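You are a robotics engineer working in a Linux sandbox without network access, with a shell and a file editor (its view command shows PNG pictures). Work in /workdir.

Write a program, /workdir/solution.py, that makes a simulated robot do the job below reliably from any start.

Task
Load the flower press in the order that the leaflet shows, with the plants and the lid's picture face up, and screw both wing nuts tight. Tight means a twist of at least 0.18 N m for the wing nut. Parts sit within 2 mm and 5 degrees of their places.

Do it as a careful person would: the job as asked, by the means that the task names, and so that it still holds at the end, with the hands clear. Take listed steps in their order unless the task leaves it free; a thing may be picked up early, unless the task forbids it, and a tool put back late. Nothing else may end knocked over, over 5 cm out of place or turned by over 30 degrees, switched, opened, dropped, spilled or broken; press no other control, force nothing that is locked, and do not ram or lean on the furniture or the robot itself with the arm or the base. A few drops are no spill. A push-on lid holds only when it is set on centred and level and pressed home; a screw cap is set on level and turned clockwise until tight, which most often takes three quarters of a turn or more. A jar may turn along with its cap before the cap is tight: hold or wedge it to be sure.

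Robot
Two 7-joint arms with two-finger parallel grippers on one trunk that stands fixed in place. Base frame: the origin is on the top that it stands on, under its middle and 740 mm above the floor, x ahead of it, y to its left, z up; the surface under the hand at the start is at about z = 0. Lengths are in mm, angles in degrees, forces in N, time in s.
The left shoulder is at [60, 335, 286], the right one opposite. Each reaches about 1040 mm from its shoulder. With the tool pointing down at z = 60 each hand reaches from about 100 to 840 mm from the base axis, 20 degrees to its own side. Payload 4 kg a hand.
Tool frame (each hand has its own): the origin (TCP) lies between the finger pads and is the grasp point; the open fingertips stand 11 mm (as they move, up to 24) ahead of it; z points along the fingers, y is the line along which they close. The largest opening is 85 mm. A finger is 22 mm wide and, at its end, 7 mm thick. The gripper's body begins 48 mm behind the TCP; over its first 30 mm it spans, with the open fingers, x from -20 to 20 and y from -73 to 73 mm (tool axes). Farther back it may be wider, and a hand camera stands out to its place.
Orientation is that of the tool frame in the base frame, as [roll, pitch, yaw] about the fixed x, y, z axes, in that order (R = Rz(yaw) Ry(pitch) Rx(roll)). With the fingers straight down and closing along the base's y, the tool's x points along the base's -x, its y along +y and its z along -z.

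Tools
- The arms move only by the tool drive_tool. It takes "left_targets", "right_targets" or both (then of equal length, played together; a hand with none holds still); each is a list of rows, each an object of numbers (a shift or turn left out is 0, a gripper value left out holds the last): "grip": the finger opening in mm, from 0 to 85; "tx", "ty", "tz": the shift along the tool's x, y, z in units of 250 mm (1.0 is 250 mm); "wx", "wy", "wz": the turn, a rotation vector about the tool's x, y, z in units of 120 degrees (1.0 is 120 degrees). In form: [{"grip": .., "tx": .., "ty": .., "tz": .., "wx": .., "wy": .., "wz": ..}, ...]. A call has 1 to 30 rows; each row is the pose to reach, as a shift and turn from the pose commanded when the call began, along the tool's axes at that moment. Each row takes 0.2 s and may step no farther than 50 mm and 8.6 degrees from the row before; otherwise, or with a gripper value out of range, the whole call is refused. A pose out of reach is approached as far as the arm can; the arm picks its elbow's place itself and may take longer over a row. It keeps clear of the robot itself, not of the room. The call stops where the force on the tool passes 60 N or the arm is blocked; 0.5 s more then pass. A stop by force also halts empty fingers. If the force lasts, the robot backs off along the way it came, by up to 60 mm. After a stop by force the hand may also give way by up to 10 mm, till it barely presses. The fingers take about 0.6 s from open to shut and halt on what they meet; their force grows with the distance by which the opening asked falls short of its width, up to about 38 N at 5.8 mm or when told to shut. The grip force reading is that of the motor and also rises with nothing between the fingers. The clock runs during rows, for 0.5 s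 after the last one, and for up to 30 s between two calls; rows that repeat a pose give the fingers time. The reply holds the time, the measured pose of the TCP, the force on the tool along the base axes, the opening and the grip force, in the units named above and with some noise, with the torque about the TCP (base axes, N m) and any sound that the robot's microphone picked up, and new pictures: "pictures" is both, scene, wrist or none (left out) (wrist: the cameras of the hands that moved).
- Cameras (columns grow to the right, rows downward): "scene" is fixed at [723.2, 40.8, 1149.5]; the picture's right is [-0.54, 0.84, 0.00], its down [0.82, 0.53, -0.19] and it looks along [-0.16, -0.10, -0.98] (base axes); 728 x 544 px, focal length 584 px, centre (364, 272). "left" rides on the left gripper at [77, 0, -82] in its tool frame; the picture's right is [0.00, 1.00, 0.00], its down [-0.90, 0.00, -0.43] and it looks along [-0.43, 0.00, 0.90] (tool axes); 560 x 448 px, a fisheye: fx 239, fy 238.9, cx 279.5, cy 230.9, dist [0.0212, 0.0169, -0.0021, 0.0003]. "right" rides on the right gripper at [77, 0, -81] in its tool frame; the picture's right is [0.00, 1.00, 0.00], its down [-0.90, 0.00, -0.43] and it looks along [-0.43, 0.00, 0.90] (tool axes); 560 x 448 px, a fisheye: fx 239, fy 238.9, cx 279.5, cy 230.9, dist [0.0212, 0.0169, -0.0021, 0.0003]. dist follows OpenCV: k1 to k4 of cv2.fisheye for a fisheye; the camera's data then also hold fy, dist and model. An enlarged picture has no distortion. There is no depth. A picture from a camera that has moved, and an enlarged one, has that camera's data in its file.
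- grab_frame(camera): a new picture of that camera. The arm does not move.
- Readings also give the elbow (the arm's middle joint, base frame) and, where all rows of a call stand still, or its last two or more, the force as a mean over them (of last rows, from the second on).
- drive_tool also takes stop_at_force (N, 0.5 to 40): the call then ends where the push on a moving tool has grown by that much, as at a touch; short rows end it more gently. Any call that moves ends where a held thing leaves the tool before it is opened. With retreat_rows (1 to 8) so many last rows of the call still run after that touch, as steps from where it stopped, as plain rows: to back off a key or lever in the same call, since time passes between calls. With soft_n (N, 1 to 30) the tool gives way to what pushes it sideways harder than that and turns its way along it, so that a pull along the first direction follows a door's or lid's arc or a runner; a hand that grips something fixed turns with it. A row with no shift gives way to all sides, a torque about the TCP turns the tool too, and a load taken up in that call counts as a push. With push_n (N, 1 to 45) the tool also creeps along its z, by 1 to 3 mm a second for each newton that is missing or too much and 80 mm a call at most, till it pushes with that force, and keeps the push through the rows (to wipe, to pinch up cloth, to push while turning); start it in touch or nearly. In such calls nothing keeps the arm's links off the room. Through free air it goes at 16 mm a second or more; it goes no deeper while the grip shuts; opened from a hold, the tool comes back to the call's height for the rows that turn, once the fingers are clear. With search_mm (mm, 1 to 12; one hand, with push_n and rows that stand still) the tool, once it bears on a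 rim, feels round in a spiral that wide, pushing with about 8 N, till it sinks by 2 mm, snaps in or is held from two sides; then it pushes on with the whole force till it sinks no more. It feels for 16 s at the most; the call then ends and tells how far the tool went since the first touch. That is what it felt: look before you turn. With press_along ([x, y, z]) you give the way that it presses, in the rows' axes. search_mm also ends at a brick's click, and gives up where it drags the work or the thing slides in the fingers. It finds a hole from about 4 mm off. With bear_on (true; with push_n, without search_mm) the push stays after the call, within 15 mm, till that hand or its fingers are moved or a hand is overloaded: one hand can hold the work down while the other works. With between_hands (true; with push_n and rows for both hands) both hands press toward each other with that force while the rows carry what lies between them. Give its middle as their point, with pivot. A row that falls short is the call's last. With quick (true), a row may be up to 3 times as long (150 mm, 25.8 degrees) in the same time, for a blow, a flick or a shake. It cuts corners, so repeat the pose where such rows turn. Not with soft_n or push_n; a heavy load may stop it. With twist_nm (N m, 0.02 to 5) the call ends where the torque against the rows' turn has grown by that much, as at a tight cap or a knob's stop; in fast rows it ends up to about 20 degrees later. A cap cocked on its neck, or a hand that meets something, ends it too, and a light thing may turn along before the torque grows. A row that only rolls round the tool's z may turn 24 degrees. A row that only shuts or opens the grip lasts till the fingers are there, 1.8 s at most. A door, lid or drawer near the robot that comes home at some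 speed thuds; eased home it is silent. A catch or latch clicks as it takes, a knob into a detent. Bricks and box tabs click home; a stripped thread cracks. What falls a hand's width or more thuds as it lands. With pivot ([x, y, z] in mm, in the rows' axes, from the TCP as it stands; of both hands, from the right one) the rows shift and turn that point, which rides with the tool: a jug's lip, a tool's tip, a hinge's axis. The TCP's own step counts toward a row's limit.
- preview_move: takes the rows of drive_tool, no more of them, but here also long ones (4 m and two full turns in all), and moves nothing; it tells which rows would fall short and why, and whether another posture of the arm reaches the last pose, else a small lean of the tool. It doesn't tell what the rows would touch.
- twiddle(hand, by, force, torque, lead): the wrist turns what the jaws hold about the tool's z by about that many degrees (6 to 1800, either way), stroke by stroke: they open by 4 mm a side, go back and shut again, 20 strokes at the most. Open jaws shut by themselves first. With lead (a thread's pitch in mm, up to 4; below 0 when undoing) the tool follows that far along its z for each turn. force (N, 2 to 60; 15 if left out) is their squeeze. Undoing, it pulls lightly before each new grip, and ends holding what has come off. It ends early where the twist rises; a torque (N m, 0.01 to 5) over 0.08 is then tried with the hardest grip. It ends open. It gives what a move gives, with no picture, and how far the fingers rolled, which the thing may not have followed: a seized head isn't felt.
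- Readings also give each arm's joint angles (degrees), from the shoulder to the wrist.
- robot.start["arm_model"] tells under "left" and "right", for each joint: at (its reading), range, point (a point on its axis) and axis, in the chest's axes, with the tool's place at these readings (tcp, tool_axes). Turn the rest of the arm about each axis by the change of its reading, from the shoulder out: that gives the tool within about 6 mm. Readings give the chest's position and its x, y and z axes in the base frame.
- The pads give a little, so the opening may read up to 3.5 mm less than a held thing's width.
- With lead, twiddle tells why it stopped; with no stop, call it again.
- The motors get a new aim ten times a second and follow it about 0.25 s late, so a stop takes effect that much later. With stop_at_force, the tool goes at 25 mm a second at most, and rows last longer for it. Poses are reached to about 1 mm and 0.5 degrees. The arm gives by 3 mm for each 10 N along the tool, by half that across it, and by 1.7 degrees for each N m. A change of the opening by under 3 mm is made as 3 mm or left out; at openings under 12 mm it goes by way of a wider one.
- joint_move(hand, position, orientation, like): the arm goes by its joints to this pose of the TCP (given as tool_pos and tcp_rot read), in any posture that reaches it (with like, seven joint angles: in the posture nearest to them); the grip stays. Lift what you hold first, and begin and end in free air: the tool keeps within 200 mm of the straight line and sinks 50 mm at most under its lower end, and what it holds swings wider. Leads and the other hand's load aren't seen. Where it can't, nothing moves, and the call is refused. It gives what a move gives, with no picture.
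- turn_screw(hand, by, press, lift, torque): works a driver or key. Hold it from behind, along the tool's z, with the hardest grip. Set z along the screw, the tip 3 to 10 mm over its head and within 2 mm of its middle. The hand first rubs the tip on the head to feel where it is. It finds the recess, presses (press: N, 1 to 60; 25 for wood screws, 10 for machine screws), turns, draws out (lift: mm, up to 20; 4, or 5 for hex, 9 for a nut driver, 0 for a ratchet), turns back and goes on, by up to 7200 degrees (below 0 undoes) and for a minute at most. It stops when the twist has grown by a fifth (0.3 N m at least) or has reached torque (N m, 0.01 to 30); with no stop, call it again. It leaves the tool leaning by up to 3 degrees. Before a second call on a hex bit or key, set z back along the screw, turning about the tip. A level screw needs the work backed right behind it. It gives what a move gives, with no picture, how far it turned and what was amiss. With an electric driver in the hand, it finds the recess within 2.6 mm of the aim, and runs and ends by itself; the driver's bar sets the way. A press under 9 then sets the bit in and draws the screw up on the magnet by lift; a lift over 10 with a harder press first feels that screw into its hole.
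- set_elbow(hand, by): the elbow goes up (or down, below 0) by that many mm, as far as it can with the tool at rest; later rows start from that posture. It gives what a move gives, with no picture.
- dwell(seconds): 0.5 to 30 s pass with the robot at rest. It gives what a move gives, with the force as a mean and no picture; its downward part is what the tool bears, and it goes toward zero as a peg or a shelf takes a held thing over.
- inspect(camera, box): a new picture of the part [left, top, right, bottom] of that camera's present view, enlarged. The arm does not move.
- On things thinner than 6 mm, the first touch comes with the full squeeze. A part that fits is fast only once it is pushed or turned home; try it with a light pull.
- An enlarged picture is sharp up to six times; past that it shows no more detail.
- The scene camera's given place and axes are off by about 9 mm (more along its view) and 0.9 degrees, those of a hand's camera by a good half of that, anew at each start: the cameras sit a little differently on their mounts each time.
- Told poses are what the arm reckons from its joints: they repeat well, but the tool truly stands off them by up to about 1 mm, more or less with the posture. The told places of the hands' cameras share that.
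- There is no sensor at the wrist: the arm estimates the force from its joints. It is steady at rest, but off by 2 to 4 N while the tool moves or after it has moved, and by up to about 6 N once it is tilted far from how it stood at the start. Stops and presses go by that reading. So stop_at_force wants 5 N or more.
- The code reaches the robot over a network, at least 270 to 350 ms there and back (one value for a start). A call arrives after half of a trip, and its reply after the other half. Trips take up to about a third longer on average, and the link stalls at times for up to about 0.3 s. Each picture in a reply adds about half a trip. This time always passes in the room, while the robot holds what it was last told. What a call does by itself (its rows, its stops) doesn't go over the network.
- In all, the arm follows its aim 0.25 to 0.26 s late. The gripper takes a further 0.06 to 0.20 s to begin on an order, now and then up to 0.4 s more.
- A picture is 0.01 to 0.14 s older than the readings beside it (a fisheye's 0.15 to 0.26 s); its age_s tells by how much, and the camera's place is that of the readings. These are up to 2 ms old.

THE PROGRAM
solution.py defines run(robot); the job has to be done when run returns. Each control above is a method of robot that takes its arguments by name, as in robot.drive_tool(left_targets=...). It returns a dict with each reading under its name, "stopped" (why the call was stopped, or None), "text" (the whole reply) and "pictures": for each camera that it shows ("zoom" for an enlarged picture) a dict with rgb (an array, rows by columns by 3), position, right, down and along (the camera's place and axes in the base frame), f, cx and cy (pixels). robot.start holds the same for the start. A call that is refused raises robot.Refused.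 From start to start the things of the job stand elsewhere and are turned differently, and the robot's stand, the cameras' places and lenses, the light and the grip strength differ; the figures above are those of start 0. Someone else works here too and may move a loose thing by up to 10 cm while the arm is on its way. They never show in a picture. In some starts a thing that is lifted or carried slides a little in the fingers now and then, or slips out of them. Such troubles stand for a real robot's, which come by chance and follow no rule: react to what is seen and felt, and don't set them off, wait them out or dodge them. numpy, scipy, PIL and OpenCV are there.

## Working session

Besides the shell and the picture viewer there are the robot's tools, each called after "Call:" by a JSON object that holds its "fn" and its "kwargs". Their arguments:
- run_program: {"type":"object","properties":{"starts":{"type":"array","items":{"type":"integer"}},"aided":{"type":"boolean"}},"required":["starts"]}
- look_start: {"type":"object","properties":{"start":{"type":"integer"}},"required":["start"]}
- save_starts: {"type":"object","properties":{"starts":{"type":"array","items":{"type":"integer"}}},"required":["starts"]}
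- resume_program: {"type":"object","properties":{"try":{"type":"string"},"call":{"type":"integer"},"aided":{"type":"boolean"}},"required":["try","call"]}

Start 0 reads:
time_s: 0.0
left_tool_pos: [437.3, 142.6, 295.9]
left_tcp_rot: [180.0, 0.0, -179.9]
left_force: [0.0, 0.0, 0.0]
left_moment: [0.0, 0.0, 0.0]
left_gripper_width: 85.3
left_finger_force: 0.0
left_joint angles: [-1.4, 20.7, -39.1, 88.2, 13.3, 75.8, 140.7]
left_elbow: [205.0, 340.0, 680.8]
right_tool_pos: [493.6, -226.0, 248.5]
right_tcp_rot: [179.9, 0.0, -179.9]
right_force: [0.0, 0.0, 0.0]
right_moment: [0.0, 0.0, 0.0]
right_gripper_width: 85.3
right_finger_force: 0.0
right_joint angles: [-22.5, 32.8, -57.9, 89.3, 28.5, 73.8, 140.7]
right_elbow: [263.1, -422.9, 642.1]
chest position: [-0.1, 0.0, 285.9]
chest axes: [[1.0, 0.0004, 0.0], [-0.0004, 1.0, 0.0], [0.0, 0.0, 1.0]]
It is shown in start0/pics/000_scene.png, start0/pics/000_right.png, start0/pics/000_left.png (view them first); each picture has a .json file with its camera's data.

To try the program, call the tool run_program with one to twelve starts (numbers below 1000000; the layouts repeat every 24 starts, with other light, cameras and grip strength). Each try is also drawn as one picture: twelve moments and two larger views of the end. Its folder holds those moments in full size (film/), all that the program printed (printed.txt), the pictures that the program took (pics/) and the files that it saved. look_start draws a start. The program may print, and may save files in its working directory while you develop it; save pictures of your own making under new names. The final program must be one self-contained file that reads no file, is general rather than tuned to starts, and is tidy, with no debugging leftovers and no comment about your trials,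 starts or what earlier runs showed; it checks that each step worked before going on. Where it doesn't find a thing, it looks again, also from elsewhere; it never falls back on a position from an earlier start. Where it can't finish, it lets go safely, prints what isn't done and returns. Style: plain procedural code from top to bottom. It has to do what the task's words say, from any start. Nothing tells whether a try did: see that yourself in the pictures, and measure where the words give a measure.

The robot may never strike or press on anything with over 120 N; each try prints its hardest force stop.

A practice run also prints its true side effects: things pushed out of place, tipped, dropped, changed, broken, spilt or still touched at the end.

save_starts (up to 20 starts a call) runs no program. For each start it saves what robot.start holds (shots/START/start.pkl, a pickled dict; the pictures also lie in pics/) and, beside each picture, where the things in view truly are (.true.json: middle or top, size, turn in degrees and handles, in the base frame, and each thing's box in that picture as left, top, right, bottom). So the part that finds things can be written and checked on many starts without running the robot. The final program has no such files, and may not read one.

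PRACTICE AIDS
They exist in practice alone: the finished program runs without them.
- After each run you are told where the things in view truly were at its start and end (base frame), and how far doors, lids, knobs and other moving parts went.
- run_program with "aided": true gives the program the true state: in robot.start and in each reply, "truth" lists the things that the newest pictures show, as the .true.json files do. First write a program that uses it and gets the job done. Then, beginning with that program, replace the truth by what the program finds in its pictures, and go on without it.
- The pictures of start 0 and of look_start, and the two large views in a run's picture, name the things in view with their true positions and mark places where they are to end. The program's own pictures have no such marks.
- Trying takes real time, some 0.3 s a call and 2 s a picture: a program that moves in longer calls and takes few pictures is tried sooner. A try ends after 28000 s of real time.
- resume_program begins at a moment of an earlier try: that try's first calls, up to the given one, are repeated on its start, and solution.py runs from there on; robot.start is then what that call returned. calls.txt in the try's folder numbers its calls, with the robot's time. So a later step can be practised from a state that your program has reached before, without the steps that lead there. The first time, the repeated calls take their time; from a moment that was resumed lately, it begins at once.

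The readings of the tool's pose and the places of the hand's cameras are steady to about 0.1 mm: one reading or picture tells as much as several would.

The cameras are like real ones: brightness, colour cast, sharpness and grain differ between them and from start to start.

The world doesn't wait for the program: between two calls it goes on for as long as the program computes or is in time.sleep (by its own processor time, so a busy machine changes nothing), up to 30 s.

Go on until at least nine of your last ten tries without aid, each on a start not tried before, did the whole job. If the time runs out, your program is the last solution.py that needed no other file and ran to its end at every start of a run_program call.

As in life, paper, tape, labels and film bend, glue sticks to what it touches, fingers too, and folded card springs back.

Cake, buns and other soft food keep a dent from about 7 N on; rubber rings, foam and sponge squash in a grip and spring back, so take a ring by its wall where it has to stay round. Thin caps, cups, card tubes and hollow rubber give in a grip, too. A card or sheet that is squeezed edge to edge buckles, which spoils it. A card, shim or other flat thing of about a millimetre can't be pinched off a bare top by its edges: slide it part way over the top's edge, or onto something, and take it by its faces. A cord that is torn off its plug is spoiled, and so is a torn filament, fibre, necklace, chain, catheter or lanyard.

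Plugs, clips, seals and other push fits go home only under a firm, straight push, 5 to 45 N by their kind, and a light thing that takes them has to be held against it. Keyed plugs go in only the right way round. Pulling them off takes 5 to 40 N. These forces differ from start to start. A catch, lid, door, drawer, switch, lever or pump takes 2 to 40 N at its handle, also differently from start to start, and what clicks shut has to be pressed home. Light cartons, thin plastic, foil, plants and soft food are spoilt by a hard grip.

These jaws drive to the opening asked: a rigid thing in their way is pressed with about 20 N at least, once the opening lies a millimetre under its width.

```bash
cd /workdir; ls -laR . | head -50; cat start0/pics/*.json; nproc; free -g; python3 -c "import cv2, numpy, scipy; print(cv2.__version__, numpy.__version__, scipy.__version__)"
```

```text
.:
total 16
drwxr-xr-x  4 agent agent 4096 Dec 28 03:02 .
drwxr-xr-x 22 root  root  4096 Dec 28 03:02 ..
drwxr-xr-x  2 agent agent 4096 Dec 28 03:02 pics
drwxr-xr-x  3 agent agent 4096 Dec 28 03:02 start0

./pics:
total 8
drwxr-xr-x 2 agent agent 4096 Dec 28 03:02 .
drwxr-xr-x 4 agent agent 4096 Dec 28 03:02 ..

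./start0:
total 12
drwxr-xr-x 3 agent agent 4096 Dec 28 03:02 .
drwxr-xr-x 4 agent agent 4096 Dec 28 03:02 ..
drwxr-xr-x 2 agent agent 4096 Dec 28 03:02 pics

./start0/pics:
total 1404
drwxr-xr-x 2 agent agent   4096 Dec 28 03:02 .
drwxr-xr-x 3 agent agent   4096 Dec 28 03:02 ..
-rw-r--r-- 1 agent agent    266 Jan  1  1970 000_left.json
-rw-r--r-- 1 agent agent 343351 Jan  1  1970 000_left.png
-rw-r--r-- 1 agent agent    268 Jan  1  1970 000_right.json
-rw-r--r-- 1 agent agent 354862 Jan  1  1970 000_right.png
-rw-r--r-- 1 agent agent    194 Jan  1  1970 000_scene.json
-rw-r--r-- 1 agent agent 713873 Jan  1  1970 000_scene.png
{"position": [360.6, 142.3, 377.7], "right": [-0.001, 1.0, -0.0005], "down": [0.9024, 0.0011, 0.4309], "along": [0.4309, -0.0, -0.9024], "f": 239.0, "cx": 279.5, "cy": 230.9, "fy": 238.9, "dist": [0.0212, 0.0169, -0.0021, 0.0003], "model": "fisheye", "age_s": 0.195}{"position": [416.4, -226.5, 330.6], "right": [-0.0007, 1.0, 0.0009], "down": [0.9026, 0.0002, 0.4304], "along": [0.4304, 0.0012, -0.9026], "f": 239.0, "cx": 279.5, "cy": 230.9, "fy": 238.9, "dist": [0.0212, 0.0169, -0.0021, 0.0003], "model": "fisheye", "age_s": 0.21}{"position": [723.2, 40.8, 1149.5], "right": [-0.5442, 0.839, 0.0], "down": [0.8245, 0.5348, -0.1851], "along": [-0.1553, -0.1007, -0.9827], "f": 583.7, "cx": 364.0, "cy": 272.0, "age_s": 0.033}2
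               total        used        free      shared  buff/cache   available
Mem:               3           0           3           0           0           3
Swap:              0           0           0
4.12.0 2.3.5 1.16.1
```

View /workdir/start0/pics/000_scene.png

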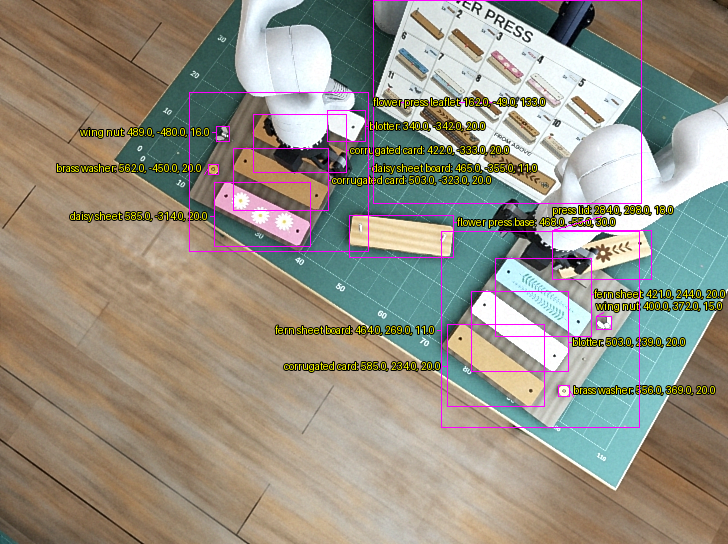

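View /workdir/start0/pics/000_left.png

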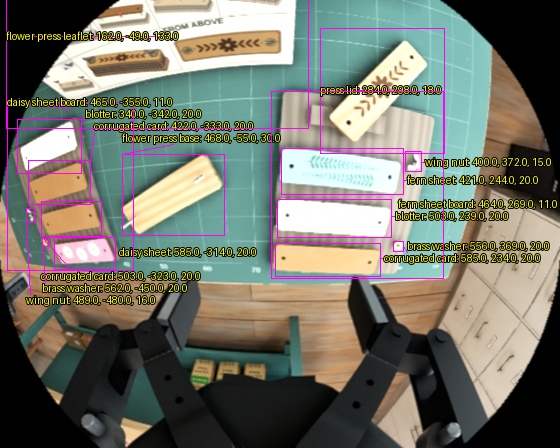

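View /workdir/start0/pics/000_right.png

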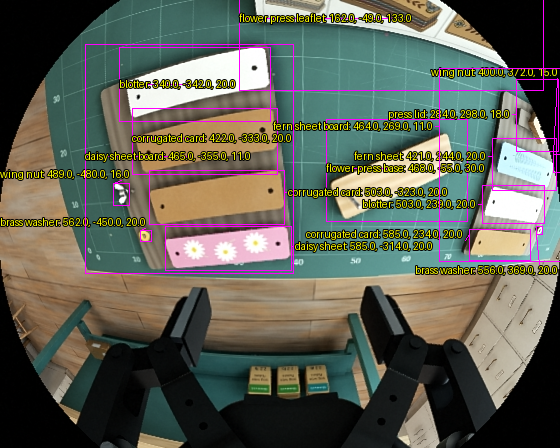

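Call:
{"fn": "save_starts", "kwargs": {"starts": [0,1,2,3,4,5,6,7,8,9,10,11,12,13,14,15,16,17,18,19]}}

```text
shots/0: start.pkl, pics/000_scene.true.json, pics/000_right.true.json, pics/000_left.true.json
start 1: the simulator could not run this start; take another
shots/2: start.pkl, pics/000_scene.true.json, pics/000_right.true.json, pics/000_left.true.json
shots/3: start.pkl, pics/000_scene.true.json, pics/000_right.true.json, pics/000_left.true.json
shots/4: start.pkl, pics/000_scene.true.json, pics/000_right.true.json, pics/000_left.true.json
shots/5: start.pkl, pics/000_scene.true.json, pics/000_right.true.json, pics/000_left.true.json
shots/6: start.pkl, pics/000_scene.true.json, pics/000_right.true.json, pics/000_left.true.json
shots/7: start.pkl, pics/000_scene.true.json, pics/000_right.true.json, pics/000_left.true.json
shots/8: start.pkl, pics/000_scene.true.json, pics/000_right.true.json, pics/000_left.true.json
shots/9: start.pkl, pics/000_scene.true.json, pics/000_right.true.json, pics/000_left.true.json
shots/10: start.pkl, pics/000_scene.true.json, pics/000_right.true.json, pics/000_left.true.json
shots/11: start.pkl, pics/000_scene.true.json, pics/000_right.true.json, pics/000_left.true.json
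shots/12: start.pkl, pics/000_scene.true.json, pics/000_right.true.json, pics/000_left.true.json
shots/13: start.pkl, pics/000_scene.true.json, pics/000_right.true.json, pics/000_left.true.json
shots/14: start.pkl, pics/000_scene.true.json, pics/000_right.true.json, pics/000_left.true.json
shots/15: start.pkl, pics/000_scene.true.json, pics/000_right.true.json, pics/000_left.true.json
shots/16: start.pkl, pics/000_scene.true.json, pics/000_right.true.json, pics/000_left.true.json
shots/17: start.pkl, pics/000_scene.true.json, pics/000_right.true.json, pics/000_left.true.json
shots/18: start.pkl, pics/000_scene.true.json, pics/000_right.true.json, pics/000_left.true.json
shots/19: start.pkl, pics/000_scene.true.json, pics/000_right.true.json, pics/000_left.true.json
```

```bash
cd /workdir; ls -R shots/0; python3 -c "
import json,pickle
d=json.load(open('shots/0/pics/000_scene.true.json'))
print(json.dumps(d,indent=None))
s=pickle.load(open('shots/0/start.pkl','rb'))
for k,v in s.items():
    if k=='pictures':
        for c,p in v.items(): print(c,{a:(b if a!='rgb' else b.shape) for a,b in p.items()})
    else: print(k,repr(v))
"
```

```text
shots/0:
pics
start.pkl

shots/0/pics:
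000_left.json
000_left.png
000_left.true.json
000_right.json
000_right.png
000_right.true.json
000_scene.json
000_scene.png
000_scene.true.json
{"time_s": 0.0, "things": [{"name": "flower press base", "centre": [468.0, -55.0, 30.0], "size": [204.0, 62.0, 60.0], "yaw": 116.0, "tilt": 0, "foot_top_z": [0.0, 60.0], "box": [349, 215, 453, 257]}, {"name": "corrugated card", "centre": [422.0, -333.0, 20.0], "size": [196.0, 54.0, 4.0], "yaw": 97.0, "tilt": 0, "foot_top_z": [18.0, 22.0], "box": [253, 114, 346, 172]}, {"name": "daisy sheet", "centre": [585.0, -314.0, 20.0], "size": [196.0, 54.0, 3.0], "yaw": 97.0, "tilt": 0, "foot_top_z": [18.0, 21.0], "box": [214, 182, 310, 246]}, {"name": "blotter", "centre": [340.0, -342.0, 20.0], "size": [196.0, 54.0, 3.0], "yaw": 97.0, "tilt": 0, "foot_top_z": [18.0, 21.0], "box": [327, 110, 365, 141]}, {"name": "corrugated card", "centre": [585.0, 234.0, 20.0], "size": [196.0, 54.0, 4.0], "yaw": 86.0, "tilt": 0, "foot_top_z": [18.0, 22.0], "box": [447, 324, 544, 406]}, {"name": "fern sheet", "centre": [421.0, 244.0, 20.0], "size": [196.0, 54.0, 3.0], "yaw": 86.0, "tilt": 0, "foot_top_z": [18.0, 21.0], "box": [495, 258, 591, 336]}, {"name": "blotter", "centre": [503.0, 239.0, 20.0], "size": [196.0, 54.0, 3.0], "yaw": 86.0, "tilt": 0, "foot_top_z": [18.0, 21.0], "box": [471, 291, 568, 371]}, {"name": "corrugated card", "centre": [503.0, -323.0, 20.0], "size": [196.0, 54.0, 4.0], "yaw": 97.0, "tilt": 0, "foot_top_z": [18.0, 22.0], "box": [233, 148, 328, 210]}, {"name": "press lid", "centre": [284.0, 298.0, 18.0], "size": [196.0, 54.0, 12.0], "yaw": 139.0, "tilt": 8, "foot_top_z": [0.0, 37.0], "box": [552, 230, 651, 279]}, {"name": "brass washer", "centre": [562.0, -450.0, 20.0], "size": [20.0, 20.0, 3.0], "yaw": 97.0, "tilt": 0, "foot_top_z":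 [18.0, 21.0], "box": [208, 164, 218, 174]}, {"name": "brass washer", "centre": [556.0, 369.0, 20.0], "size": [20.0, 20.0, 3.0], "yaw": 86.0, "tilt": 0, "foot_top_z": [18.0, 21.0], "box": [558, 385, 569, 396]}, {"name": "wing nut", "centre": [489.0, -480.0, 16.0], "size": [34.0, 13.0, 19.0], "yaw": 7.0, "tilt": 90, "foot_top_z": [9.0, 22.0], "box": [216, 126, 229, 141]}, {"name": "wing nut", "centre": [400.0, 372.0, 15.0], "size": [34.0, 13.0, 19.0], "yaw": -31.0, "tilt": 90, "foot_top_z": [5.0, 26.0], "box": [596, 316, 611, 329]}, {"name": "daisy sheet board", "centre": [465.0, -355.0, 11.0], "size": [260.0, 315.0, 22.0], "yaw": 97.0, "tilt": 0, "foot_top_z": [0.0, 22.0], "box": [189, 92, 368, 251]}, {"name": "fern sheet board", "centre": [464.0, 269.0, 11.0], "size": [260.0, 315.0, 22.0], "yaw": 86.0, "tilt": 0, "foot_top_z": [0.0, 22.0], "box": [441, 231, 639, 427]}, {"name": "flower press leaflet", "centre": [162.0, -49.0, 133.0], "size": [420.0, 193.0, 265.0], "yaw": 91.0, "tilt": 0, "foot_top_z": [0.0, 265.0], "box": [373, 0, 641, 203]}]}
stopped None
text 'time_s: 0.0\nleft_tool_pos: [437.3, 142.6, 295.9]\nleft_tcp_rot: [180.0, 0.0, -179.9]\nleft_force: [0.0, 0.0, 0.0]\nleft_moment: [0.0, 0.0, 0.0]\nleft_gripper_width: 85.3\nleft_finger_force: 0.0\nleft_joint angles: [-1.4, 20.7, -39.1, 88.2, 13.3, 75.8, 140.7]\nleft_elbow: [205.0, 340.0, 680.8]\nright_tool_pos: [493.6, -226.0, 248.5]\nright_tcp_rot: [179.9, 0.0, -179.9]\nright_force: [0.0, 0.0, 0.0]\nright_moment: [0.0, 0.0, 0.0]\nright_gripper_width: 85.3\nright_finger_force: 0.0\nright_joint angles: [-22.5, 32.8, -57.9, 89.3, 28.5, 73.8, 140.7]\nright_elbow: [263.1, -422.9, 642.1]\nchest position: [-0.1, 0.0, 285.9]\nchest axes: [[1.0, 0.0004, 0.0], [-0.0004, 1.0, 0.0], [0.0, 0.0, 1.0]]'
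time_s 0.0
left_tool_pos [437.3, 142.6, 295.9]
left_tcp_rot [180.0, 0.0, -179.9]
left_force [0.0, 0.0, 0.0]
left_moment [0.0, 0.0, 0.0]
left_gripper_width 85.3
left_finger_force 0.0
left_joint angles [-1.4, 20.7, -39.1, 88.2, 13.3, 75.8, 140.7]
left_elbow [205.0, 340.0, 680.8]
right_tool_pos [493.6, -226.0, 248.5]
right_tcp_rot [179.9, 0.0, -179.9]
right_force [0.0, 0.0, 0.0]
right_moment [0.0, 0.0, 0.0]
right_gripper_width 85.3
right_finger_force 0.0
right_joint angles [-22.5, 32.8, -57.9, 89.3, 28.5, 73.8, 140.7]
right_elbow [263.1, -422.9, 642.1]
chest position [-0.1, 0.0, 285.9]
chest axes [[1.0, 0.0004, 0.0], [-0.0004, 1.0, 0.0], [0.0, 0.0, 1.0]]
scene {'position': array([ 723.2,   40.8, 1149.5]), 'right': array([-0.5442,  0.839 ,  0.    ]), 'down': array([ 0.8245,  0.5348, -0.1851]), 'along': array([-0.1553, -0.1007, -0.9827]), 'f': 583.7, 'cx': 364.0, 'cy': 272.0, 'age_s': 0.033, 'rgb': (544, 728, 3)}
right {'position': array([ 416.4, -226.5,  330.6]), 'right': array([-7.e-04,  1.e+00,  9.e-04]), 'down': array([9.026e-01, 2.000e-04, 4.304e-01]), 'along': array([ 0.4304,  0.0012, -0.9026]), 'f': 239.0, 'cx': 279.5, 'cy': 230.9, 'fy': 238.9, 'dist': array([ 0.0212,  0.0169, -0.0021,  0.0003]), 'model': 'fisheye', 'age_s': 0.21, 'rgb': (448, 560, 3)}
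left {'position': array([360.6, 142.3, 377.7]), 'right': array([-1.e-03,  1.e+00, -5.e-04]), 'down': array([0.9024, 0.0011, 0.4309]), 'along': array([ 0.4309, -0.    , -0.9024]), 'f': 239.0, 'cx': 279.5, 'cy': 230.9, 'fy': 238.9, 'dist': array([ 0.0212,  0.0169, -0.0021,  0.0003]), 'model': 'fisheye', 'age_s': 0.195, 'rgb': (448, 560, 3)}
arm_model {'left': {'at': [-1.37, 20.71, -39.11, 88.16, 13.33, 75.84, 140.75], 'range': [[-175.0, 175.0], [-126.0, 126.0], [-175.0, 175.0], [2.0, 145.0], [-175.0, 175.0], [-117.0, 117.0], [-175.0, 175.0]], 'point': [[60.0, 330.0, -128.3], [59.9, 335.4, 0.0], [134.1, 343.5, 196.8], [204.8, 340.3, 395.0], [357.9, 207.5, 345.5], [437.4, 142.5, 319.7], [437.4, 142.4, 152.2]], 'axis': [[0.0, 0.0, -1.0], [-0.024, 0.9997, 0.0], [0.3536, 0.0085, 0.9354], [0.5713, 0.7898, -0.2231], [0.7516, -0.6127, -0.2443], [0.6319, 0.775, 0.0005], [0.0007, 0.0001, -1.0]], 'slides': [False, False, False, False, False, False, False], 'tcp': [437.5, 142.4, 10.2], 'tool_axes': [[-1.0, -0.001, -0.0007], [-0.001, 1.0, 0.0001], [0.0007, 0.0001, -1.0]]}, 'right': {'at': [-22.5, 32.79, -57.88, 89.32, 28.47, 73.79, 140.72], 'range': [[-175.0, 175.0], [-126.0, 126.0], [-175.0, 175.0], [2.0, 145.0], [-175.0, 175.0], [-117.0, 117.0], [-175.0, 175.0]], 'point': [[60.0, -330.0, -128.3], [57.9, -335.0, 0.0], [160.8, -384.5, 176.9], [263.1, -423.2, 356.7], [415.1, -291.4, 301.6], [493.7, -226.8, 272.2], [493.6, -226.4, 104.7]], 'axis': [[0.0, 0.0, 1.0], [0.3827, 0.9239, 0.0], [-0.5003, 0.2073, -0.8406], [-0.4542, 0.7637, 0.4587], [-0.743, -0.6089, 0.278], [-0.6337, 0.7736, 0.0009], [-0.0004, -0.0014, 1.0]], 'slides': [False, False, False, False, False, False, False], 'tcp': [493.7, -226.2, -37.3], 'tool_axes': [[-1.0, -0.0007, -0.0004], [-0.0007, 1.0, 0.0014], [0.0004, 0.0014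, -1.0]]}}
```

Call:
{"fn": "save_starts", "kwargs": {"starts": [20,21,22,23,24,25,26,27]}}

```text
shots/20: start.pkl, pics/000_scene.true.json, pics/000_right.true.json, pics/000_left.true.json
shots/21: start.pkl, pics/000_scene.true.json, pics/000_right.true.json, pics/000_left.true.json
shots/22: start.pkl, pics/000_scene.true.json, pics/000_right.true.json, pics/000_left.true.json
shots/23: start.pkl, pics/000_scene.true.json, pics/000_right.true.json, pics/000_left.true.json
shots/24: start.pkl, pics/000_scene.true.json, pics/000_right.true.json, pics/000_left.true.json
shots/25: start.pkl, pics/000_scene.true.json, pics/000_right.true.json, pics/000_left.true.json
shots/26: start.pkl, pics/000_scene.true.json, pics/000_right.true.json, pics/000_left.true.json
shots/27: start.pkl, pics/000_scene.true.json, pics/000_right.true.json, pics/000_left.true.json
```

```bash
cd /workdir; mkdir -p tmp; cat > tmp/mont.py <<'E'
import sys, numpy as np
from PIL import Image, ImageDraw
def mont(files,out,cols=2,scale=1.0,labels=None):
    ims=[Image.open(f).convert('RGB') if isinstance(f,str) else Image.fromarray(f) for f in files]
    ims=[im.resize((int(im.width*scale),int(im.height*scale)),Image.LANCZOS) for im in ims]
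    w=max(i.width for i in ims);h=max(i.height for i in ims)
    rows=(len(ims)+cols-1)//cols
    M=Image.new('RGB',(w*cols,h*rows))
    for k,im in enumerate(ims):
        d=ImageDraw.Draw(im)
        l=labels[k] if labels else (files[k][-34:] if isinstance(files[k],str) else str(k))
        d.rectangle([0,0,6*len(l)+4,12],fill='black');d.text((2,0),l,fill='yellow')
        M.paste(im,((k%cols)*w,(k//cols)*h))
    M.save(out)
if __name__=='__main__':
    mont(sys.argv[4:],sys.argv[1],int(sys.argv[2]),float(sys.argv[3]))
E
python3 tmp/mont.py tmp/m.png 2 1 shots/{0,2,3,4,5,6}/pics/000_scene.png
python3 - <<'E'
import json,pickle,glob
for s in [0]+list(range(2,28)):
    T={}
    d=json.load(open(f'shots/{s}/pics/000_scene.true.json'))['things']
    st=pickle.load(open(f'shots/{s}/start.pkl','rb'))
    print(s,st['left_tool_pos'],st['right_tool_pos'],st['pictures']['scene']['position'],st['pictures']['scene']['f'])
    if s<8:
      for t in d: print('   ',t['name'],t['centre'],t['size'],t['yaw'],t['tilt'],t['foot_top_z'])
E
```

```text
0 [437.3, 142.6, 295.9] [493.6, -226.0, 248.5] [ 723.2   40.8 1149.5] 583.7
    flower press base [468.0, -55.0, 30.0] [204.0, 62.0, 60.0] 116.0 0 [0.0, 60.0]
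    corrugated card [422.0, -333.0, 20.0] [196.0, 54.0, 4.0] 97.0 0 [18.0, 22.0]
    daisy sheet [585.0, -314.0, 20.0] [196.0, 54.0, 3.0] 97.0 0 [18.0, 21.0]
    blotter [340.0, -342.0, 20.0] [196.0, 54.0, 3.0] 97.0 0 [18.0, 21.0]
    corrugated card [585.0, 234.0, 20.0] [196.0, 54.0, 4.0] 86.0 0 [18.0, 22.0]
    fern sheet [421.0, 244.0, 20.0] [196.0, 54.0, 3.0] 86.0 0 [18.0, 21.0]
    blotter [503.0, 239.0, 20.0] [196.0, 54.0, 3.0] 86.0 0 [18.0, 21.0]
    corrugated card [503.0, -323.0, 20.0] [196.0, 54.0, 4.0] 97.0 0 [18.0, 22.0]
    press lid [284.0, 298.0, 18.0] [196.0, 54.0, 12.0] 139.0 8 [0.0, 37.0]
    brass washer [562.0, -450.0, 20.0] [20.0, 20.0, 3.0] 97.0 0 [18.0, 21.0]
    brass washer [556.0, 369.0, 20.0] [20.0, 20.0, 3.0] 86.0 0 [18.0, 21.0]
    wing nut [489.0, -480.0, 16.0] [34.0, 13.0, 19.0] 7.0 90 [9.0, 22.0]
    wing nut [400.0, 372.0, 15.0] [34.0, 13.0, 19.0] -31.0 90 [5.0, 26.0]
    daisy sheet board [465.0, -355.0, 11.0] [260.0, 315.0, 22.0] 97.0 0 [0.0, 22.0]
    fern sheet board [464.0, 269.0, 11.0] [260.0, 315.0, 22.0] 86.0 0 [0.0, 22.0]
    flower press leaflet [162.0, -49.0, 133.0] [420.0, 193.0, 265.0] 91.0 0 [0.0, 265.0]
2 [498.0, 219.0, 246.0] [492.6, -229.2, 267.2] [1013.3   79.9 1373.5] 747.3
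    flower press base [494.0, 1.0, 30.0] [204.0, 62.0, 60.0] 78.0 0 [0.0, 60.0]
    corrugated card [469.0, -275.0, 20.0] [196.0, 54.0, 4.0] 90.0 0 [18.0, 22.0]
    daisy sheet [633.0, -275.0, 20.0] [196.0, 54.0, 3.0] 90.0 0 [18.0, 21.0]
    blotter [387.0, -275.0, 20.0] [196.0, 54.0, 3.0] 90.0 0 [18.0, 21.0]
    corrugated card [628.0, 263.0, 20.0] [196.0, 54.0, 4.0] 90.0 0 [18.0, 22.0]
    fern sheet [464.0, 263.0, 20.0] [196.0, 54.0, 3.0] 90.0 0 [18.0, 21.0]
    blotter [546.0, 263.0, 20.0] [196.0, 54.0, 3.0] 90.0 0 [18.0, 21.0]
    corrugated card [551.0, -275.0, 20.0] [196.0, 54.0, 4.0] 90.0 0 [18.0, 22.0]
    press lid [382.0, 263.0, 24.0] [196.0, 54.0, 12.0] 90.0 0 [18.0, 30.0]
    brass washer [595.0, -408.0, 20.0] [20.0, 20.0, 3.0] 90.0 0 [18.0, 21.0]
    brass washer [590.0, 396.0, 20.0] [20.0, 20.0, 3.0] 90.0 0 [18.0, 21.0]
    wing nut [477.0, -417.0, 16.0] [34.0, 13.0, 19.0] -62.0 90 [9.0, 22.0]
    wing nut [545.0, 392.0, 16.0] [34.0, 13.0, 19.0] -146.0 90 [9.0, 22.0]
    fern sheet board [505.0, 290.0, 11.0] [260.0, 315.0, 22.0] 90.0 0 [0.0, 22.0]
    daisy sheet board [510.0, -302.0, 11.0] [260.0, 315.0, 22.0] 90.0 0 [0.0, 22.0]
    flower press leaflet [212.0, 9.0, 133.0] [420.0, 193.0, 265.0] 90.0 0 [0.0, 265.0]
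3 [423.2, 181.2, 266.8] [506.1, -200.4, 244.2] [ 795.7   -3.6 1080.3] 687.5
    flower press base [471.0, 32.0, 30.0] [204.0, 62.0, 60.0] 87.0 0 [0.0, 60.0]
    corrugated card [414.0, -226.0, 20.0] [196.0, 54.0, 4.0] 94.0 0 [18.0, 22.0]
    daisy sheet [578.0, -216.0, 20.0] [196.0, 54.0, 3.0] 94.0 0 [18.0, 21.0]
    blotter [333.0, -231.0, 20.0] [196.0, 54.0, 3.0] 94.0 0 [18.0, 21.0]
    corrugated card [578.0, 313.0, 20.0] [196.0, 54.0, 4.0] 90.0 0 [18.0, 22.0]
    fern sheet [414.0, 313.0, 20.0] [196.0, 54.0, 3.0] 90.0 0 [18.0, 21.0]
    blotter [496.0, 313.0, 20.0] [196.0, 54.0, 3.0] 90.0 0 [18.0, 21.0]
    corrugated card [496.0, -221.0, 20.0] [196.0, 54.0, 4.0] 94.0 0 [18.0, 22.0]
    press lid [251.0, 351.0, 17.0] [196.0, 54.0, 12.0] 21.0 6 [0.0, 34.0]
    brass washer [548.0, -351.0, 20.0] [20.0, 20.0, 3.0] 94.0 0 [18.0, 21.0]
    brass washer [540.0, 446.0, 20.0] [20.0, 20.0, 3.0] 90.0 0 [18.0, 21.0]
    wing nut [467.0, -369.0, 15.0] [34.0, 13.0, 19.0] -80.0 90 [5.0, 26.0]
    wing nut [402.0, 457.0, 15.0] [34.0, 13.0, 19.0] 139.0 90 [5.0, 26.0]
    daisy sheet board [457.0, -250.0, 11.0] [260.0, 315.0, 22.0] 94.0 0 [0.0, 22.0]
    fern sheet board [455.0, 340.0, 11.0] [260.0, 315.0, 22.0] 90.0 0 [0.0, 22.0]
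    flower press leaflet [165.0, 14.0, 133.0] [420.0, 193.0, 265.0] 91.0 0 [0.0, 265.0]
4 [477.0, 260.7, 247.3] [433.2, -153.6, 305.0] [ 733.7  -48.9 1102.6] 583.2
    flower press base [464.0, 74.0, 30.0] [204.0, 62.0, 60.0] 78.0 0 [0.0, 60.0]
    corrugated card [423.0, -233.0, 20.0] [196.0, 54.0, 4.0] 91.0 0 [18.0, 22.0]
    daisy sheet [587.0, -229.0, 20.0] [196.0, 54.0, 3.0] 91.0 0 [18.0, 21.0]
    blotter [341.0, -235.0, 20.0] [196.0, 54.0, 3.0] 91.0 0 [18.0, 21.0]
    corrugated card [578.0, 313.0, 20.0] [196.0, 54.0, 4.0] 90.0 0 [18.0, 22.0]
    fern sheet [414.0, 313.0, 20.0] [196.0, 54.0, 3.0] 90.0 0 [18.0, 21.0]
    blotter [496.0, 313.0, 20.0] [196.0, 54.0, 3.0] 90.0 0 [18.0, 21.0]
    corrugated card [505.0, -231.0, 20.0] [196.0, 54.0, 4.0] 91.0 0 [18.0, 22.0]
    press lid [260.0, 360.0, 17.0] [196.0, 54.0, 12.0] 152.0 7 [0.0, 35.0]
    brass washer [552.0, -363.0, 20.0] [20.0, 20.0, 3.0] 91.0 0 [18.0, 21.0]
    brass washer [540.0, 446.0, 20.0] [20.0, 20.0, 3.0] 90.0 0 [18.0, 21.0]
    wing nut [521.0, -375.0, 16.0] [34.0, 13.0, 19.0] -82.0 90 [9.0, 22.0]
    wing nut [385.0, 475.0, 9.0] [34.0, 13.0, 19.0] 6.0 73 [-1.0, 19.0]
    fern sheet board [455.0, 340.0, 11.0] [260.0, 315.0, 22.0] 90.0 0 [0.0, 22.0]
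    daisy sheet board [465.0, -259.0, 11.0] [260.0, 315.0, 22.0] 91.0 0 [0.0, 22.0]
    flower press leaflet [174.0, 4.0, 133.0] [420.0, 193.0, 265.0] 93.0 0 [0.0, 265.0]
5 [505.2, 200.7, 243.3] [431.2, -158.3, 289.3] [ 870.4  -99.  1054.7] 602.4
    flower press base [460.0, -13.0, 30.0] [204.0, 62.0, 60.0] 59.0 0 [0.0, 60.0]
    corrugated card [473.0, -270.0, 20.0] [196.0, 54.0, 4.0] 94.0 0 [18.0, 22.0]
    daisy sheet [637.0, -260.0, 20.0] [196.0, 54.0, 3.0] 94.0 0 [18.0, 21.0]
    blotter [391.0, -275.0, 20.0] [196.0, 54.0, 3.0] 94.0 0 [18.0, 21.0]
    corrugated card [632.0, 272.0, 20.0] [196.0, 54.0, 4.0] 91.0 0 [18.0, 22.0]
    fern sheet [468.0, 269.0, 20.0] [196.0, 54.0, 3.0] 91.0 0 [18.0, 21.0]
    blotter [550.0, 270.0, 20.0] [196.0, 54.0, 3.0] 91.0 0 [18.0, 21.0]
    corrugated card [555.0, -265.0, 20.0] [196.0, 54.0, 4.0] 94.0 0 [18.0, 22.0]
    press lid [318.0, 299.0, 18.0] [196.0, 54.0, 12.0] -13.0 7 [0.0, 36.0]
    brass washer [607.0, -395.0, 20.0] [20.0, 20.0, 3.0] 94.0 0 [18.0, 21.0]
    brass washer [591.0, 404.0, 20.0] [20.0, 20.0, 3.0] 91.0 0 [18.0, 21.0]
    wing nut [569.0, -421.0, 16.0] [34.0, 13.0, 19.0] 76.0 90 [9.0, 22.0]
    wing nut [497.0, 417.0, 15.0] [34.0, 13.0, 19.0] 93.0 90 [5.0, 26.0]
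    fern sheet board [508.0, 296.0, 11.0] [260.0, 315.0, 22.0] 91.0 0 [0.0, 22.0]
    daisy sheet board [516.0, -295.0, 11.0] [260.0, 315.0, 22.0] 94.0 0 [0.0, 22.0]
    flower press leaflet [212.0, 14.0, 133.0] [420.0, 193.0, 265.0] 96.0 0 [0.0, 265.0]
6 [452.1, 84.0, 323.0] [504.2, -300.3, 239.2] [ 886.   171.  1390.7] 747.3
    flower press base [445.0, -56.0, 30.0] [204.0, 62.0, 60.0] 70.0 0 [0.0, 60.0]
    corrugated card [424.0, -328.0, 20.0] [196.0, 54.0, 4.0] 96.0 0 [18.0, 22.0]
    daisy sheet [587.0, -310.0, 20.0] [196.0, 54.0, 3.0] 96.0 0 [18.0, 21.0]
    blotter [342.0, -336.0, 20.0] [196.0, 54.0, 3.0] 96.0 0 [18.0, 21.0]
    corrugated card [578.0, 213.0, 20.0] [196.0, 54.0, 4.0] 90.0 0 [18.0, 22.0]
    fern sheet [414.0, 213.0, 20.0] [196.0, 54.0, 3.0] 90.0 0 [18.0, 21.0]
    blotter [496.0, 213.0, 20.0] [196.0, 54.0, 3.0] 90.0 0 [18.0, 21.0]
    corrugated card [505.0, -319.0, 20.0] [196.0, 54.0, 4.0] 96.0 0 [18.0, 22.0]
    press lid [332.0, 213.0, 24.0] [196.0, 54.0, 12.0] 90.0 0 [18.0, 30.0]
    brass washer [563.0, -446.0, 20.0] [20.0, 20.0, 3.0] 96.0 0 [18.0, 21.0]
    brass washer [540.0, 346.0, 20.0] [20.0, 20.0, 3.0] 90.0 0 [18.0, 21.0]
    wing nut [497.0, -473.0, 15.0] [34.0, 13.0, 19.0] -76.0 90 [5.0, 26.0]
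    wing nut [424.0, 359.0, 16.0] [34.0, 13.0, 19.0] -97.0 90 [9.0, 22.0]
    daisy sheet board [467.0, -350.0, 11.0] [260.0, 315.0, 22.0] 96.0 0 [0.0, 22.0]
    fern sheet board [455.0, 240.0, 11.0] [260.0, 315.0, 22.0] 90.0 0 [0.0, 22.0]
    flower press leaflet [180.0, -32.0, 133.0] [420.0, 193.0, 265.0] 89.0 0 [0.0, 265.0]
7 [414.9, 198.4, 272.1] [445.3, -113.5, 325.1] [ 730.  -741.2  689.8] 613.9
    flower press base [442.0, 71.0, 30.0] [204.0, 62.0, 60.0] 108.0 0 [0.0, 60.0]
    corrugated card [422.0, -234.0, 20.0] [196.0, 54.0, 4.0] 88.0 0 [18.0, 22.0]
    daisy sheet [586.0, -240.0, 20.0] [196.0, 54.0, 3.0] 88.0 0 [18.0, 21.0]
    blotter [340.0, -232.0, 20.0] [196.0, 54.0, 3.0] 88.0 0 [18.0, 21.0]
    corrugated card [578.0, 313.0, 20.0] [196.0, 54.0, 4.0] 90.0 0 [18.0, 22.0]
    fern sheet [414.0, 313.0, 20.0] [196.0, 54.0, 3.0] 90.0 0 [18.0, 21.0]
    blotter [496.0, 313.0, 20.0] [196.0, 54.0, 3.0] 90.0 0 [18.0, 21.0]
    corrugated card [504.0, -237.0, 20.0] [196.0, 54.0, 4.0] 88.0 0 [18.0, 22.0]
    press lid [253.0, 366.0, 17.0] [196.0, 54.0, 12.0] -19.0 6 [0.0, 34.0]
    brass washer [544.0, -372.0, 20.0] [20.0, 20.0, 3.0] 88.0 0 [18.0, 21.0]
    brass washer [540.0, 446.0, 20.0] [20.0, 20.0, 3.0] 90.0 0 [18.0, 21.0]
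    wing nut [469.0, -369.0, 19.0] [34.0, 13.0, 19.0] 178.0 0 [9.0, 28.0]
    wing nut [387.0, 458.0, 15.0] [34.0, 13.0, 19.0] -147.0 90 [5.0, 26.0]
    fern sheet board [455.0, 340.0, 11.0] [260.0, 315.0, 22.0] 90.0 0 [0.0, 22.0]
    flower press leaflet [170.0, 32.0, 133.0] [420.0, 193.0, 265.0] 90.0 0 [0.0, 265.0]
    daisy sheet board [462.0, -263.0, 11.0] [260.0, 315.0, 22.0] 88.0 0 [0.0, 22.0]
8 [437.1, 143.1, 324.0] [508.1, -193.9, 249.1] [1004.3  473.8  872.1] 626.4
9 [433.6, 154.1, 275.5] [497.1, -221.2, 280.3] [ 764.5 -100.8 1102.4] 620.6
10 [438.6, 137.8, 271.8] [497.5, -219.6, 276.3] [ 878.2 -146.5 1040.4] 686.7
11 [469.5, 274.1, 306.9] [429.4, -165.1, 277.9] [ 929.8  -43.8 1419.1] 747.3
12 [428.6, 167.2, 274.1] [488.1, -240.5, 300.4] [ 849.3  155.1 1412.9] 747.3
13 [506.2, 196.7, 273.4] [441.6, -128.5, 312.6] [ 782.   -85.5 1097.9] 604.9
14 [441.3, 317.5, 314.1] [432.2, -156.5, 342.0] [ 929.7  194.4 1376.7] 747.3
15 [435.6, 148.0, 343.4] [425.0, -176.3, 260.6] [ 7.5530e+02 -8.0000e-01  1.0791e+03] 630.0
16 [436.4, 144.5, 299.6] [498.5, -216.1, 267.9] [ 916.6  -94.1 1044. ] 679.7
17 [474.9, 264.3, 287.2] [434.9, -151.4, 347.9] [ 778.   -28.7 1117.8] 683.8
18 [437.2, 142.3, 334.2] [518.1, -336.3, 241.8] [ 846.  -173.3 1051.9] 650.0
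19 [425.2, 174.9, 313.1] [434.7, -150.0, 255.4] [ 896.7  -67.3 1054.6] 665.3
20 [479.5, 255.4, 290.8] [423.3, -180.5, 344.7] [ 838.3 -208.5 1051. ] 518.5
21 [430.8, 161.5, 324.3] [464.3, -284.2, 308.0] [ 901.5 -504.   919.7] 531.5
22 [473.0, 266.6, 250.5] [488.6, -238.0, 262.5] [ 922.5  -41.2 1068.4] 665.4
23 [488.7, 238.1, 256.9] [436.8, -145.5, 322.4] [ 970.5 -357.  1397.5] 747.3
24 [442.8, 123.7, 259.3] [488.6, -238.8, 309.9] [ 799.1 -145.3 1128.6] 641.8
25 [474.3, 265.4, 306.2] [490.0, -234.4, 317.9] [ 771.5  -66.9 1075. ] 693.2
26 [439.1, 137.2, 258.8] [426.6, -172.6, 321.7] [ 988.2 -828.5 1066.6] 747.3
27 [423.4, 178.3, 311.9] [447.5, -108.0, 310.5] [840.8 515.3 926.8] 598.5
```

View /workdir/tmp/m.png

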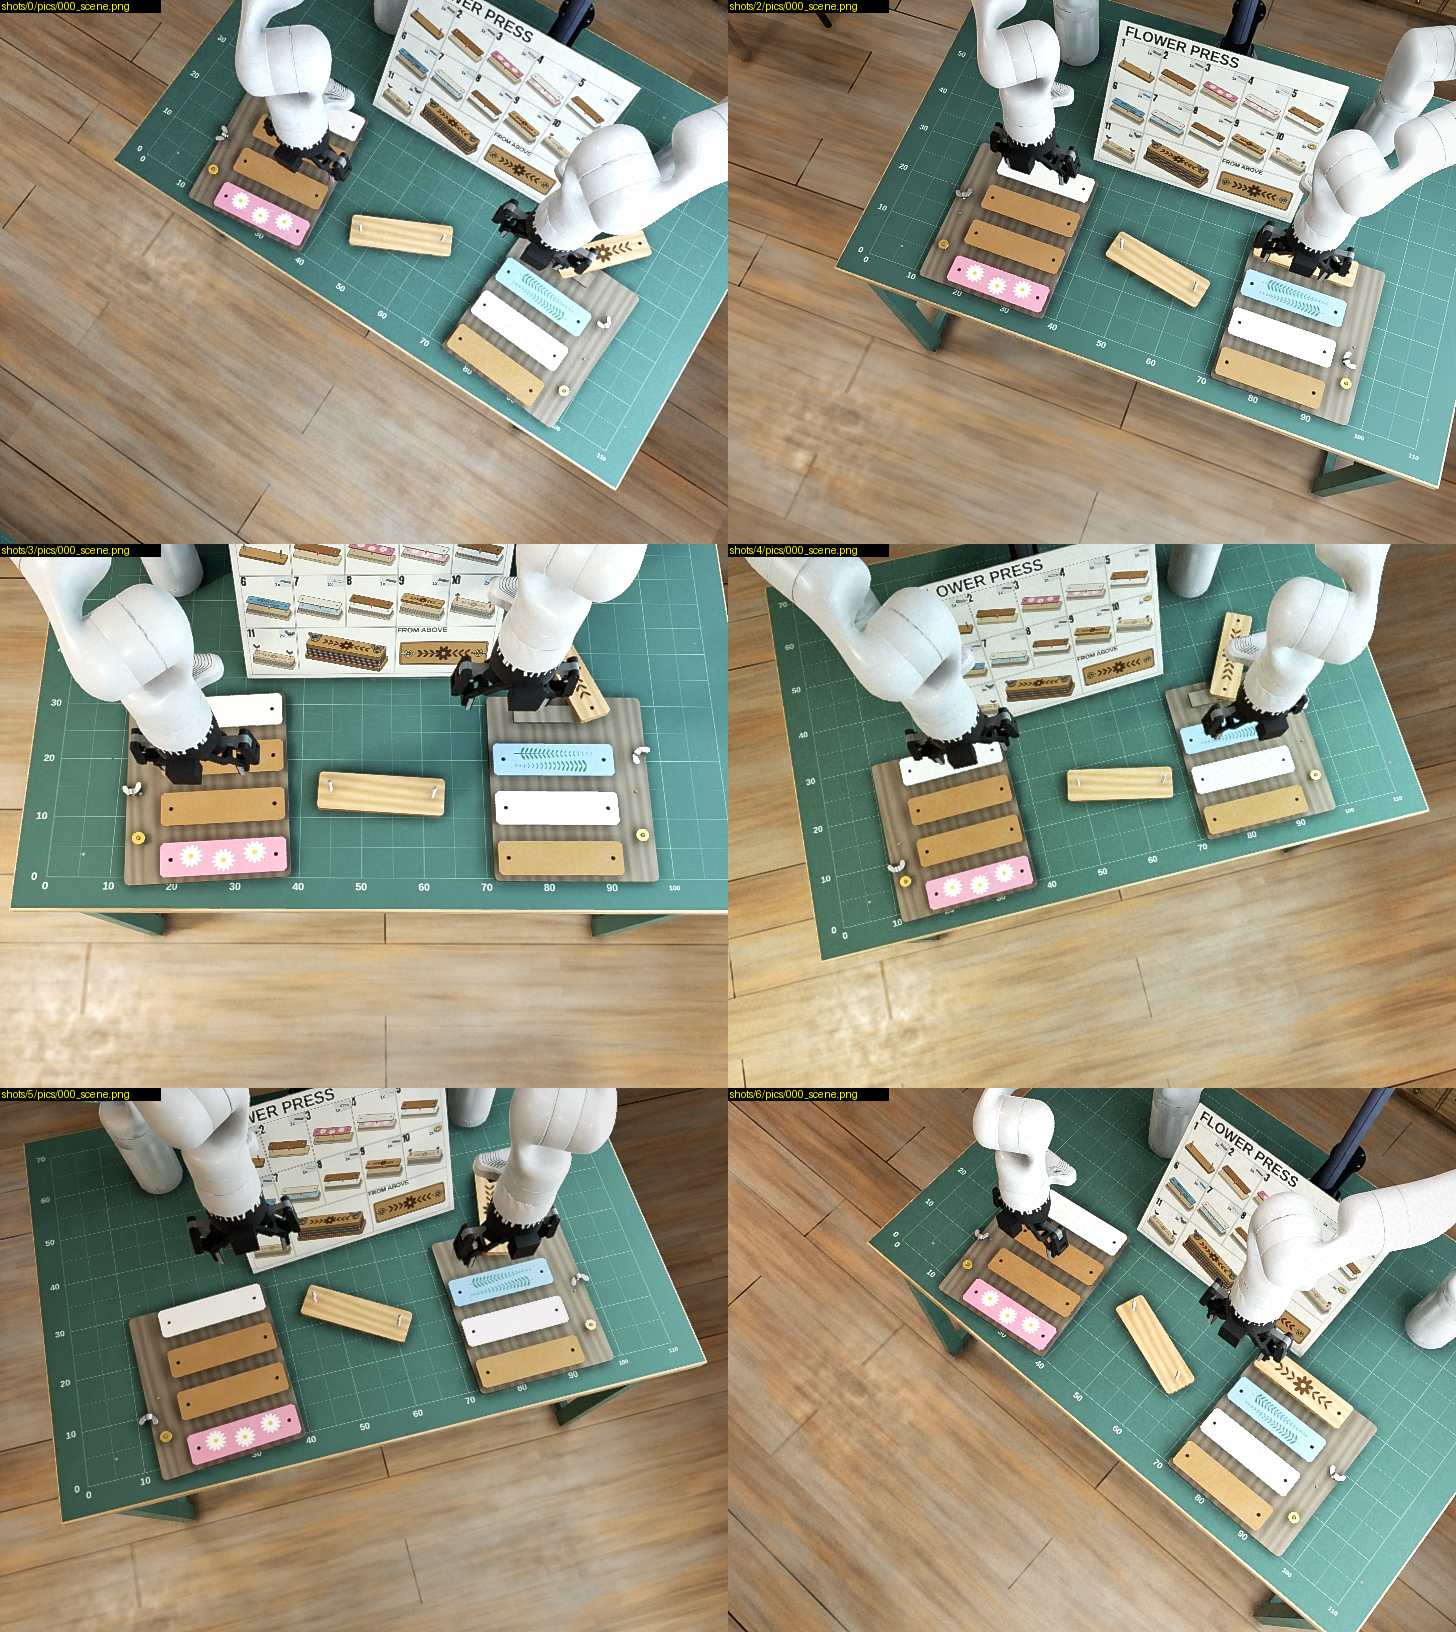

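```bash
cd /workdir; cat > tmp/truth.py <<'E'
import json,numpy as np
def things(s):
    out=[]
    for c in ['scene','left','right']:
        for t in json.load(open(f'/workdir/shots/{s}/pics/000_{c}.true.json'))['things']:
            if not any(o['name']==t['name'] and o['centre']==t['centre'] for o in out): out.append(t)
    return out
E
python3 - <<'E'
import sys; sys.path.insert(0,'tmp')
from truth import *
for s in [0]+list(range(2,28)):
    T=things(s)
    f=lambda t:'(%d,%d,%d y%d t%d)'%(*t['centre'],t['yaw'],t['tilt'])
    g=lambda n:' '.join(f(t) for t in T if t['name']==n)
    print(s,len(T),'B',g('flower press base'),'L',g('press lid'),'N',g('wing nut'),'F',g('fern sheet board'),'D',g('daisy sheet board'))
E
```

```text
0 16 B (468,-55,30 y116 t0) L (284,298,18 y139 t8) N (489,-480,16 y7 t90) (400,372,15 y-31 t90) F (464,269,11 y86 t0) D (465,-355,11 y97 t0)
2 16 B (494,1,30 y78 t0) L (382,263,24 y90 t0) N (477,-417,16 y-62 t90) (545,392,16 y-146 t90) F (505,290,11 y90 t0) D (510,-302,11 y90 t0)
3 16 B (471,32,30 y87 t0) L (251,351,17 y21 t6) N (467,-369,15 y-80 t90) (402,457,15 y139 t90) F (455,340,11 y90 t0) D (457,-250,11 y94 t0)
4 16 B (464,74,30 y78 t0) L (260,360,17 y152 t7) N (521,-375,16 y-82 t90) (385,475,9 y6 t73) F (455,340,11 y90 t0) D (465,-259,11 y91 t0)
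5 16 B (460,-13,30 y59 t0) L (318,299,18 y-13 t7) N (569,-421,16 y76 t90) (497,417,15 y93 t90) F (508,296,11 y91 t0) D (516,-295,11 y94 t0)
6 16 B (445,-56,30 y70 t0) L (332,213,24 y90 t0) N (497,-473,15 y-76 t90) (424,359,16 y-97 t90) F (455,240,11 y90 t0) D (467,-350,11 y96 t0)
7 16 B (442,71,30 y108 t0) L (253,366,17 y-19 t6) N (469,-369,19 y178 t0) (387,458,15 y-147 t90) F (455,340,11 y90 t0) D (462,-263,11 y88 t0)
8 16 B (466,-3,30 y115 t0) L (396,267,24 y88 t0) N (549,-421,16 y41 t90) (432,415,15 y-21 t115) F (509,291,11 y88 t0) D (509,-318,11 y92 t0)
9 16 B (480,-22,30 y91 t0) L (402,205,24 y-97 t0) N (481,-398,16 y33 t90) (492,407,16 y101 t90) F (509,286,11 y93 t0) D (505,-290,11 y90 t0)
10 16 B (443,-34,30 y84 t0) L (340,211,24 y94 t0) N (462,-438,19 y178 t0) (461,384,8 y74 t83) F (460,247,11 y94 t0) D (456,-332,11 y88 t0)
11 16 B (468,36,30 y68 t0) L (254,354,17 y27 t6) N (509,-355,16 y96 t90) (479,445,15 y29 t90) F (453,340,11 y89 t0) D (467,-253,11 y92 t0)
12 16 B (480,-43,30 y84 t0) L (261,247,17 y22 t6) N (425,-497,6 y-11 t115) (416,356,15 y-92 t90) F (458,242,11 y90 t0) D (466,-344,11 y91 t0)
13 16 B (498,7,30 y114 t0) L (327,323,19 y167 t8) N (536,-401,16 y56 t90) (553,422,15 y-56 t90) F (501,320,11 y90 t0) D (514,-285,11 y85 t0)
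14 16 B (453,89,30 y121 t0) L (255,333,17 y-15 t6) N (606,-385,6 y-32 t115) (500,449,15 y13 t90) F (460,349,11 y91 t0) D (455,-246,11 y91 t0)
15 16 B (488,2,30 y100 t0) L (401,252,24 y99 t0) N (479,-385,16 y-5 t90) (534,416,19 y176 t0) F (517,311,11 y86 t0) D (507,-278,11 y87 t0)
16 16 B (454,-12,30 y104 t0) L (385,269,24 y92 t0) N (480,-413,16 y33 t90) (482,423,15 y26 t115) F (507,302,11 y92 t0) D (512,-291,11 y88 t0)
17 16 B (472,65,30 y80 t0) L (257,363,12 y46 t4) N (614,-364,16 y59 t90) (488,481,7 y-145 t129) F (455,340,11 y90 t0) D (468,-270,11 y94 t0)
18 16 B (477,-51,30 y103 t0) L (262,234,18 y9 t7) N (623,-479,10 y-104 t0) (382,343,15 y78 t90) F (454,239,11 y88 t0) D (455,-357,11 y91 t0)
19 16 B (484,-3,30 y88 t0) L (382,263,24 y90 t0) N (654,-414,16 y55 t90) (463,430,7 y-111 t96) F (505,290,11 y90 t0) D (513,-309,11 y94 t0)
20 16 B (479,-9,30 y96 t0) L (385,257,24 y92 t0) N (513,-434,6 y20 t90) (432,399,16 y127 t90) F (507,288,11 y92 t0) D (515,-292,11 y91 t0)
21 16 B (480,-34,30 y85 t0) L (284,244,20 y6 t8) N (511,-452,16 y-148 t90) (417,359,15 y26 t90) F (454,234,11 y91 t0) D (463,-350,11 y90 t0)
22 16 B (461,23,30 y81 t0) L (403,273,22 y90 t16) N (453,-450,7 y110 t90) (432,426,7 y20 t84) F (505,290,11 y90 t0) D (505,-290,11 y90 t0)
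23 16 B (490,21,30 y104 t0) L (343,316,19 y-132 t15) N (669,-430,7 y104 t87) (515,396,19 y-180 t0) F (505,290,11 y90 t0) D (513,-291,11 y90 t0)
24 16 B (468,-55,30 y116 t0) L (284,298,18 y139 t8) N (489,-480,16 y7 t90) (400,372,15 y-31 t90) F (464,269,11 y86 t0) D (465,-355,11 y97 t0)
25 16 B (480,34,30 y105 t0) L (382,263,24 y90 t0) N (517,-395,19 y180 t0) (420,401,16 y158 t90) F (505,290,11 y90 t0) D (508,-289,11 y90 t0)
26 16 B (494,1,30 y78 t0) L (382,263,24 y90 t0) N (477,-417,16 y-62 t90) (545,392,16 y-146 t90) F (505,290,11 y90 t0) D (510,-302,11 y90 t0)
27 16 B (471,32,30 y87 t0) L (251,351,17 y21 t6) N (467,-369,15 y-80 t90) (401,458,15 y139 t90) F (455,340,11 y90 t0) D (457,-250,11 y94 t0)
```

Call:
{"fn": "look_start", "kwargs": {"start": 7}}

```text
time_s: 0.0
left_tool_pos: [414.9, 198.4, 272.1]
left_tcp_rot: [-180.0, 0.0, 180.0]
left_force: [0.0, 0.0, 0.0]
left_moment: [0.0, 0.0, 0.0]
left_gripper_width: 85.1
left_finger_force: 0.0
left_joint angles: [-13.7, 16.6, -43.6, 98.7, 12.2, 69.5, 147.0]
left_elbow: [170.9, 364.1, 690.0]
right_tool_pos: [445.3, -113.5, 325.1]
right_tcp_rot: [180.0, 0.0, 180.0]
right_force: [0.0, 0.0, 0.0]
right_moment: [0.0, 0.0, 0.0]
right_gripper_width: 85.1
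right_finger_force: 0.0
right_joint angles: [9.2, 20.9, -29.5, 80.3, 10.2, 81.5, 141.5]
right_elbow: [206.0, -313.0, 679.9]
chest position: [-0.0, 0.0, 285.8]
chest axes: [[1.0, 0.0, 0.0], [0.0, 1.0, 0.0], [0.0, 0.0, 1.0]]
pictures: runs/003_start7/pics/000_scene.png, runs/003_start7/pics/000_right.png, runs/003_start7/pics/000_left.png
```

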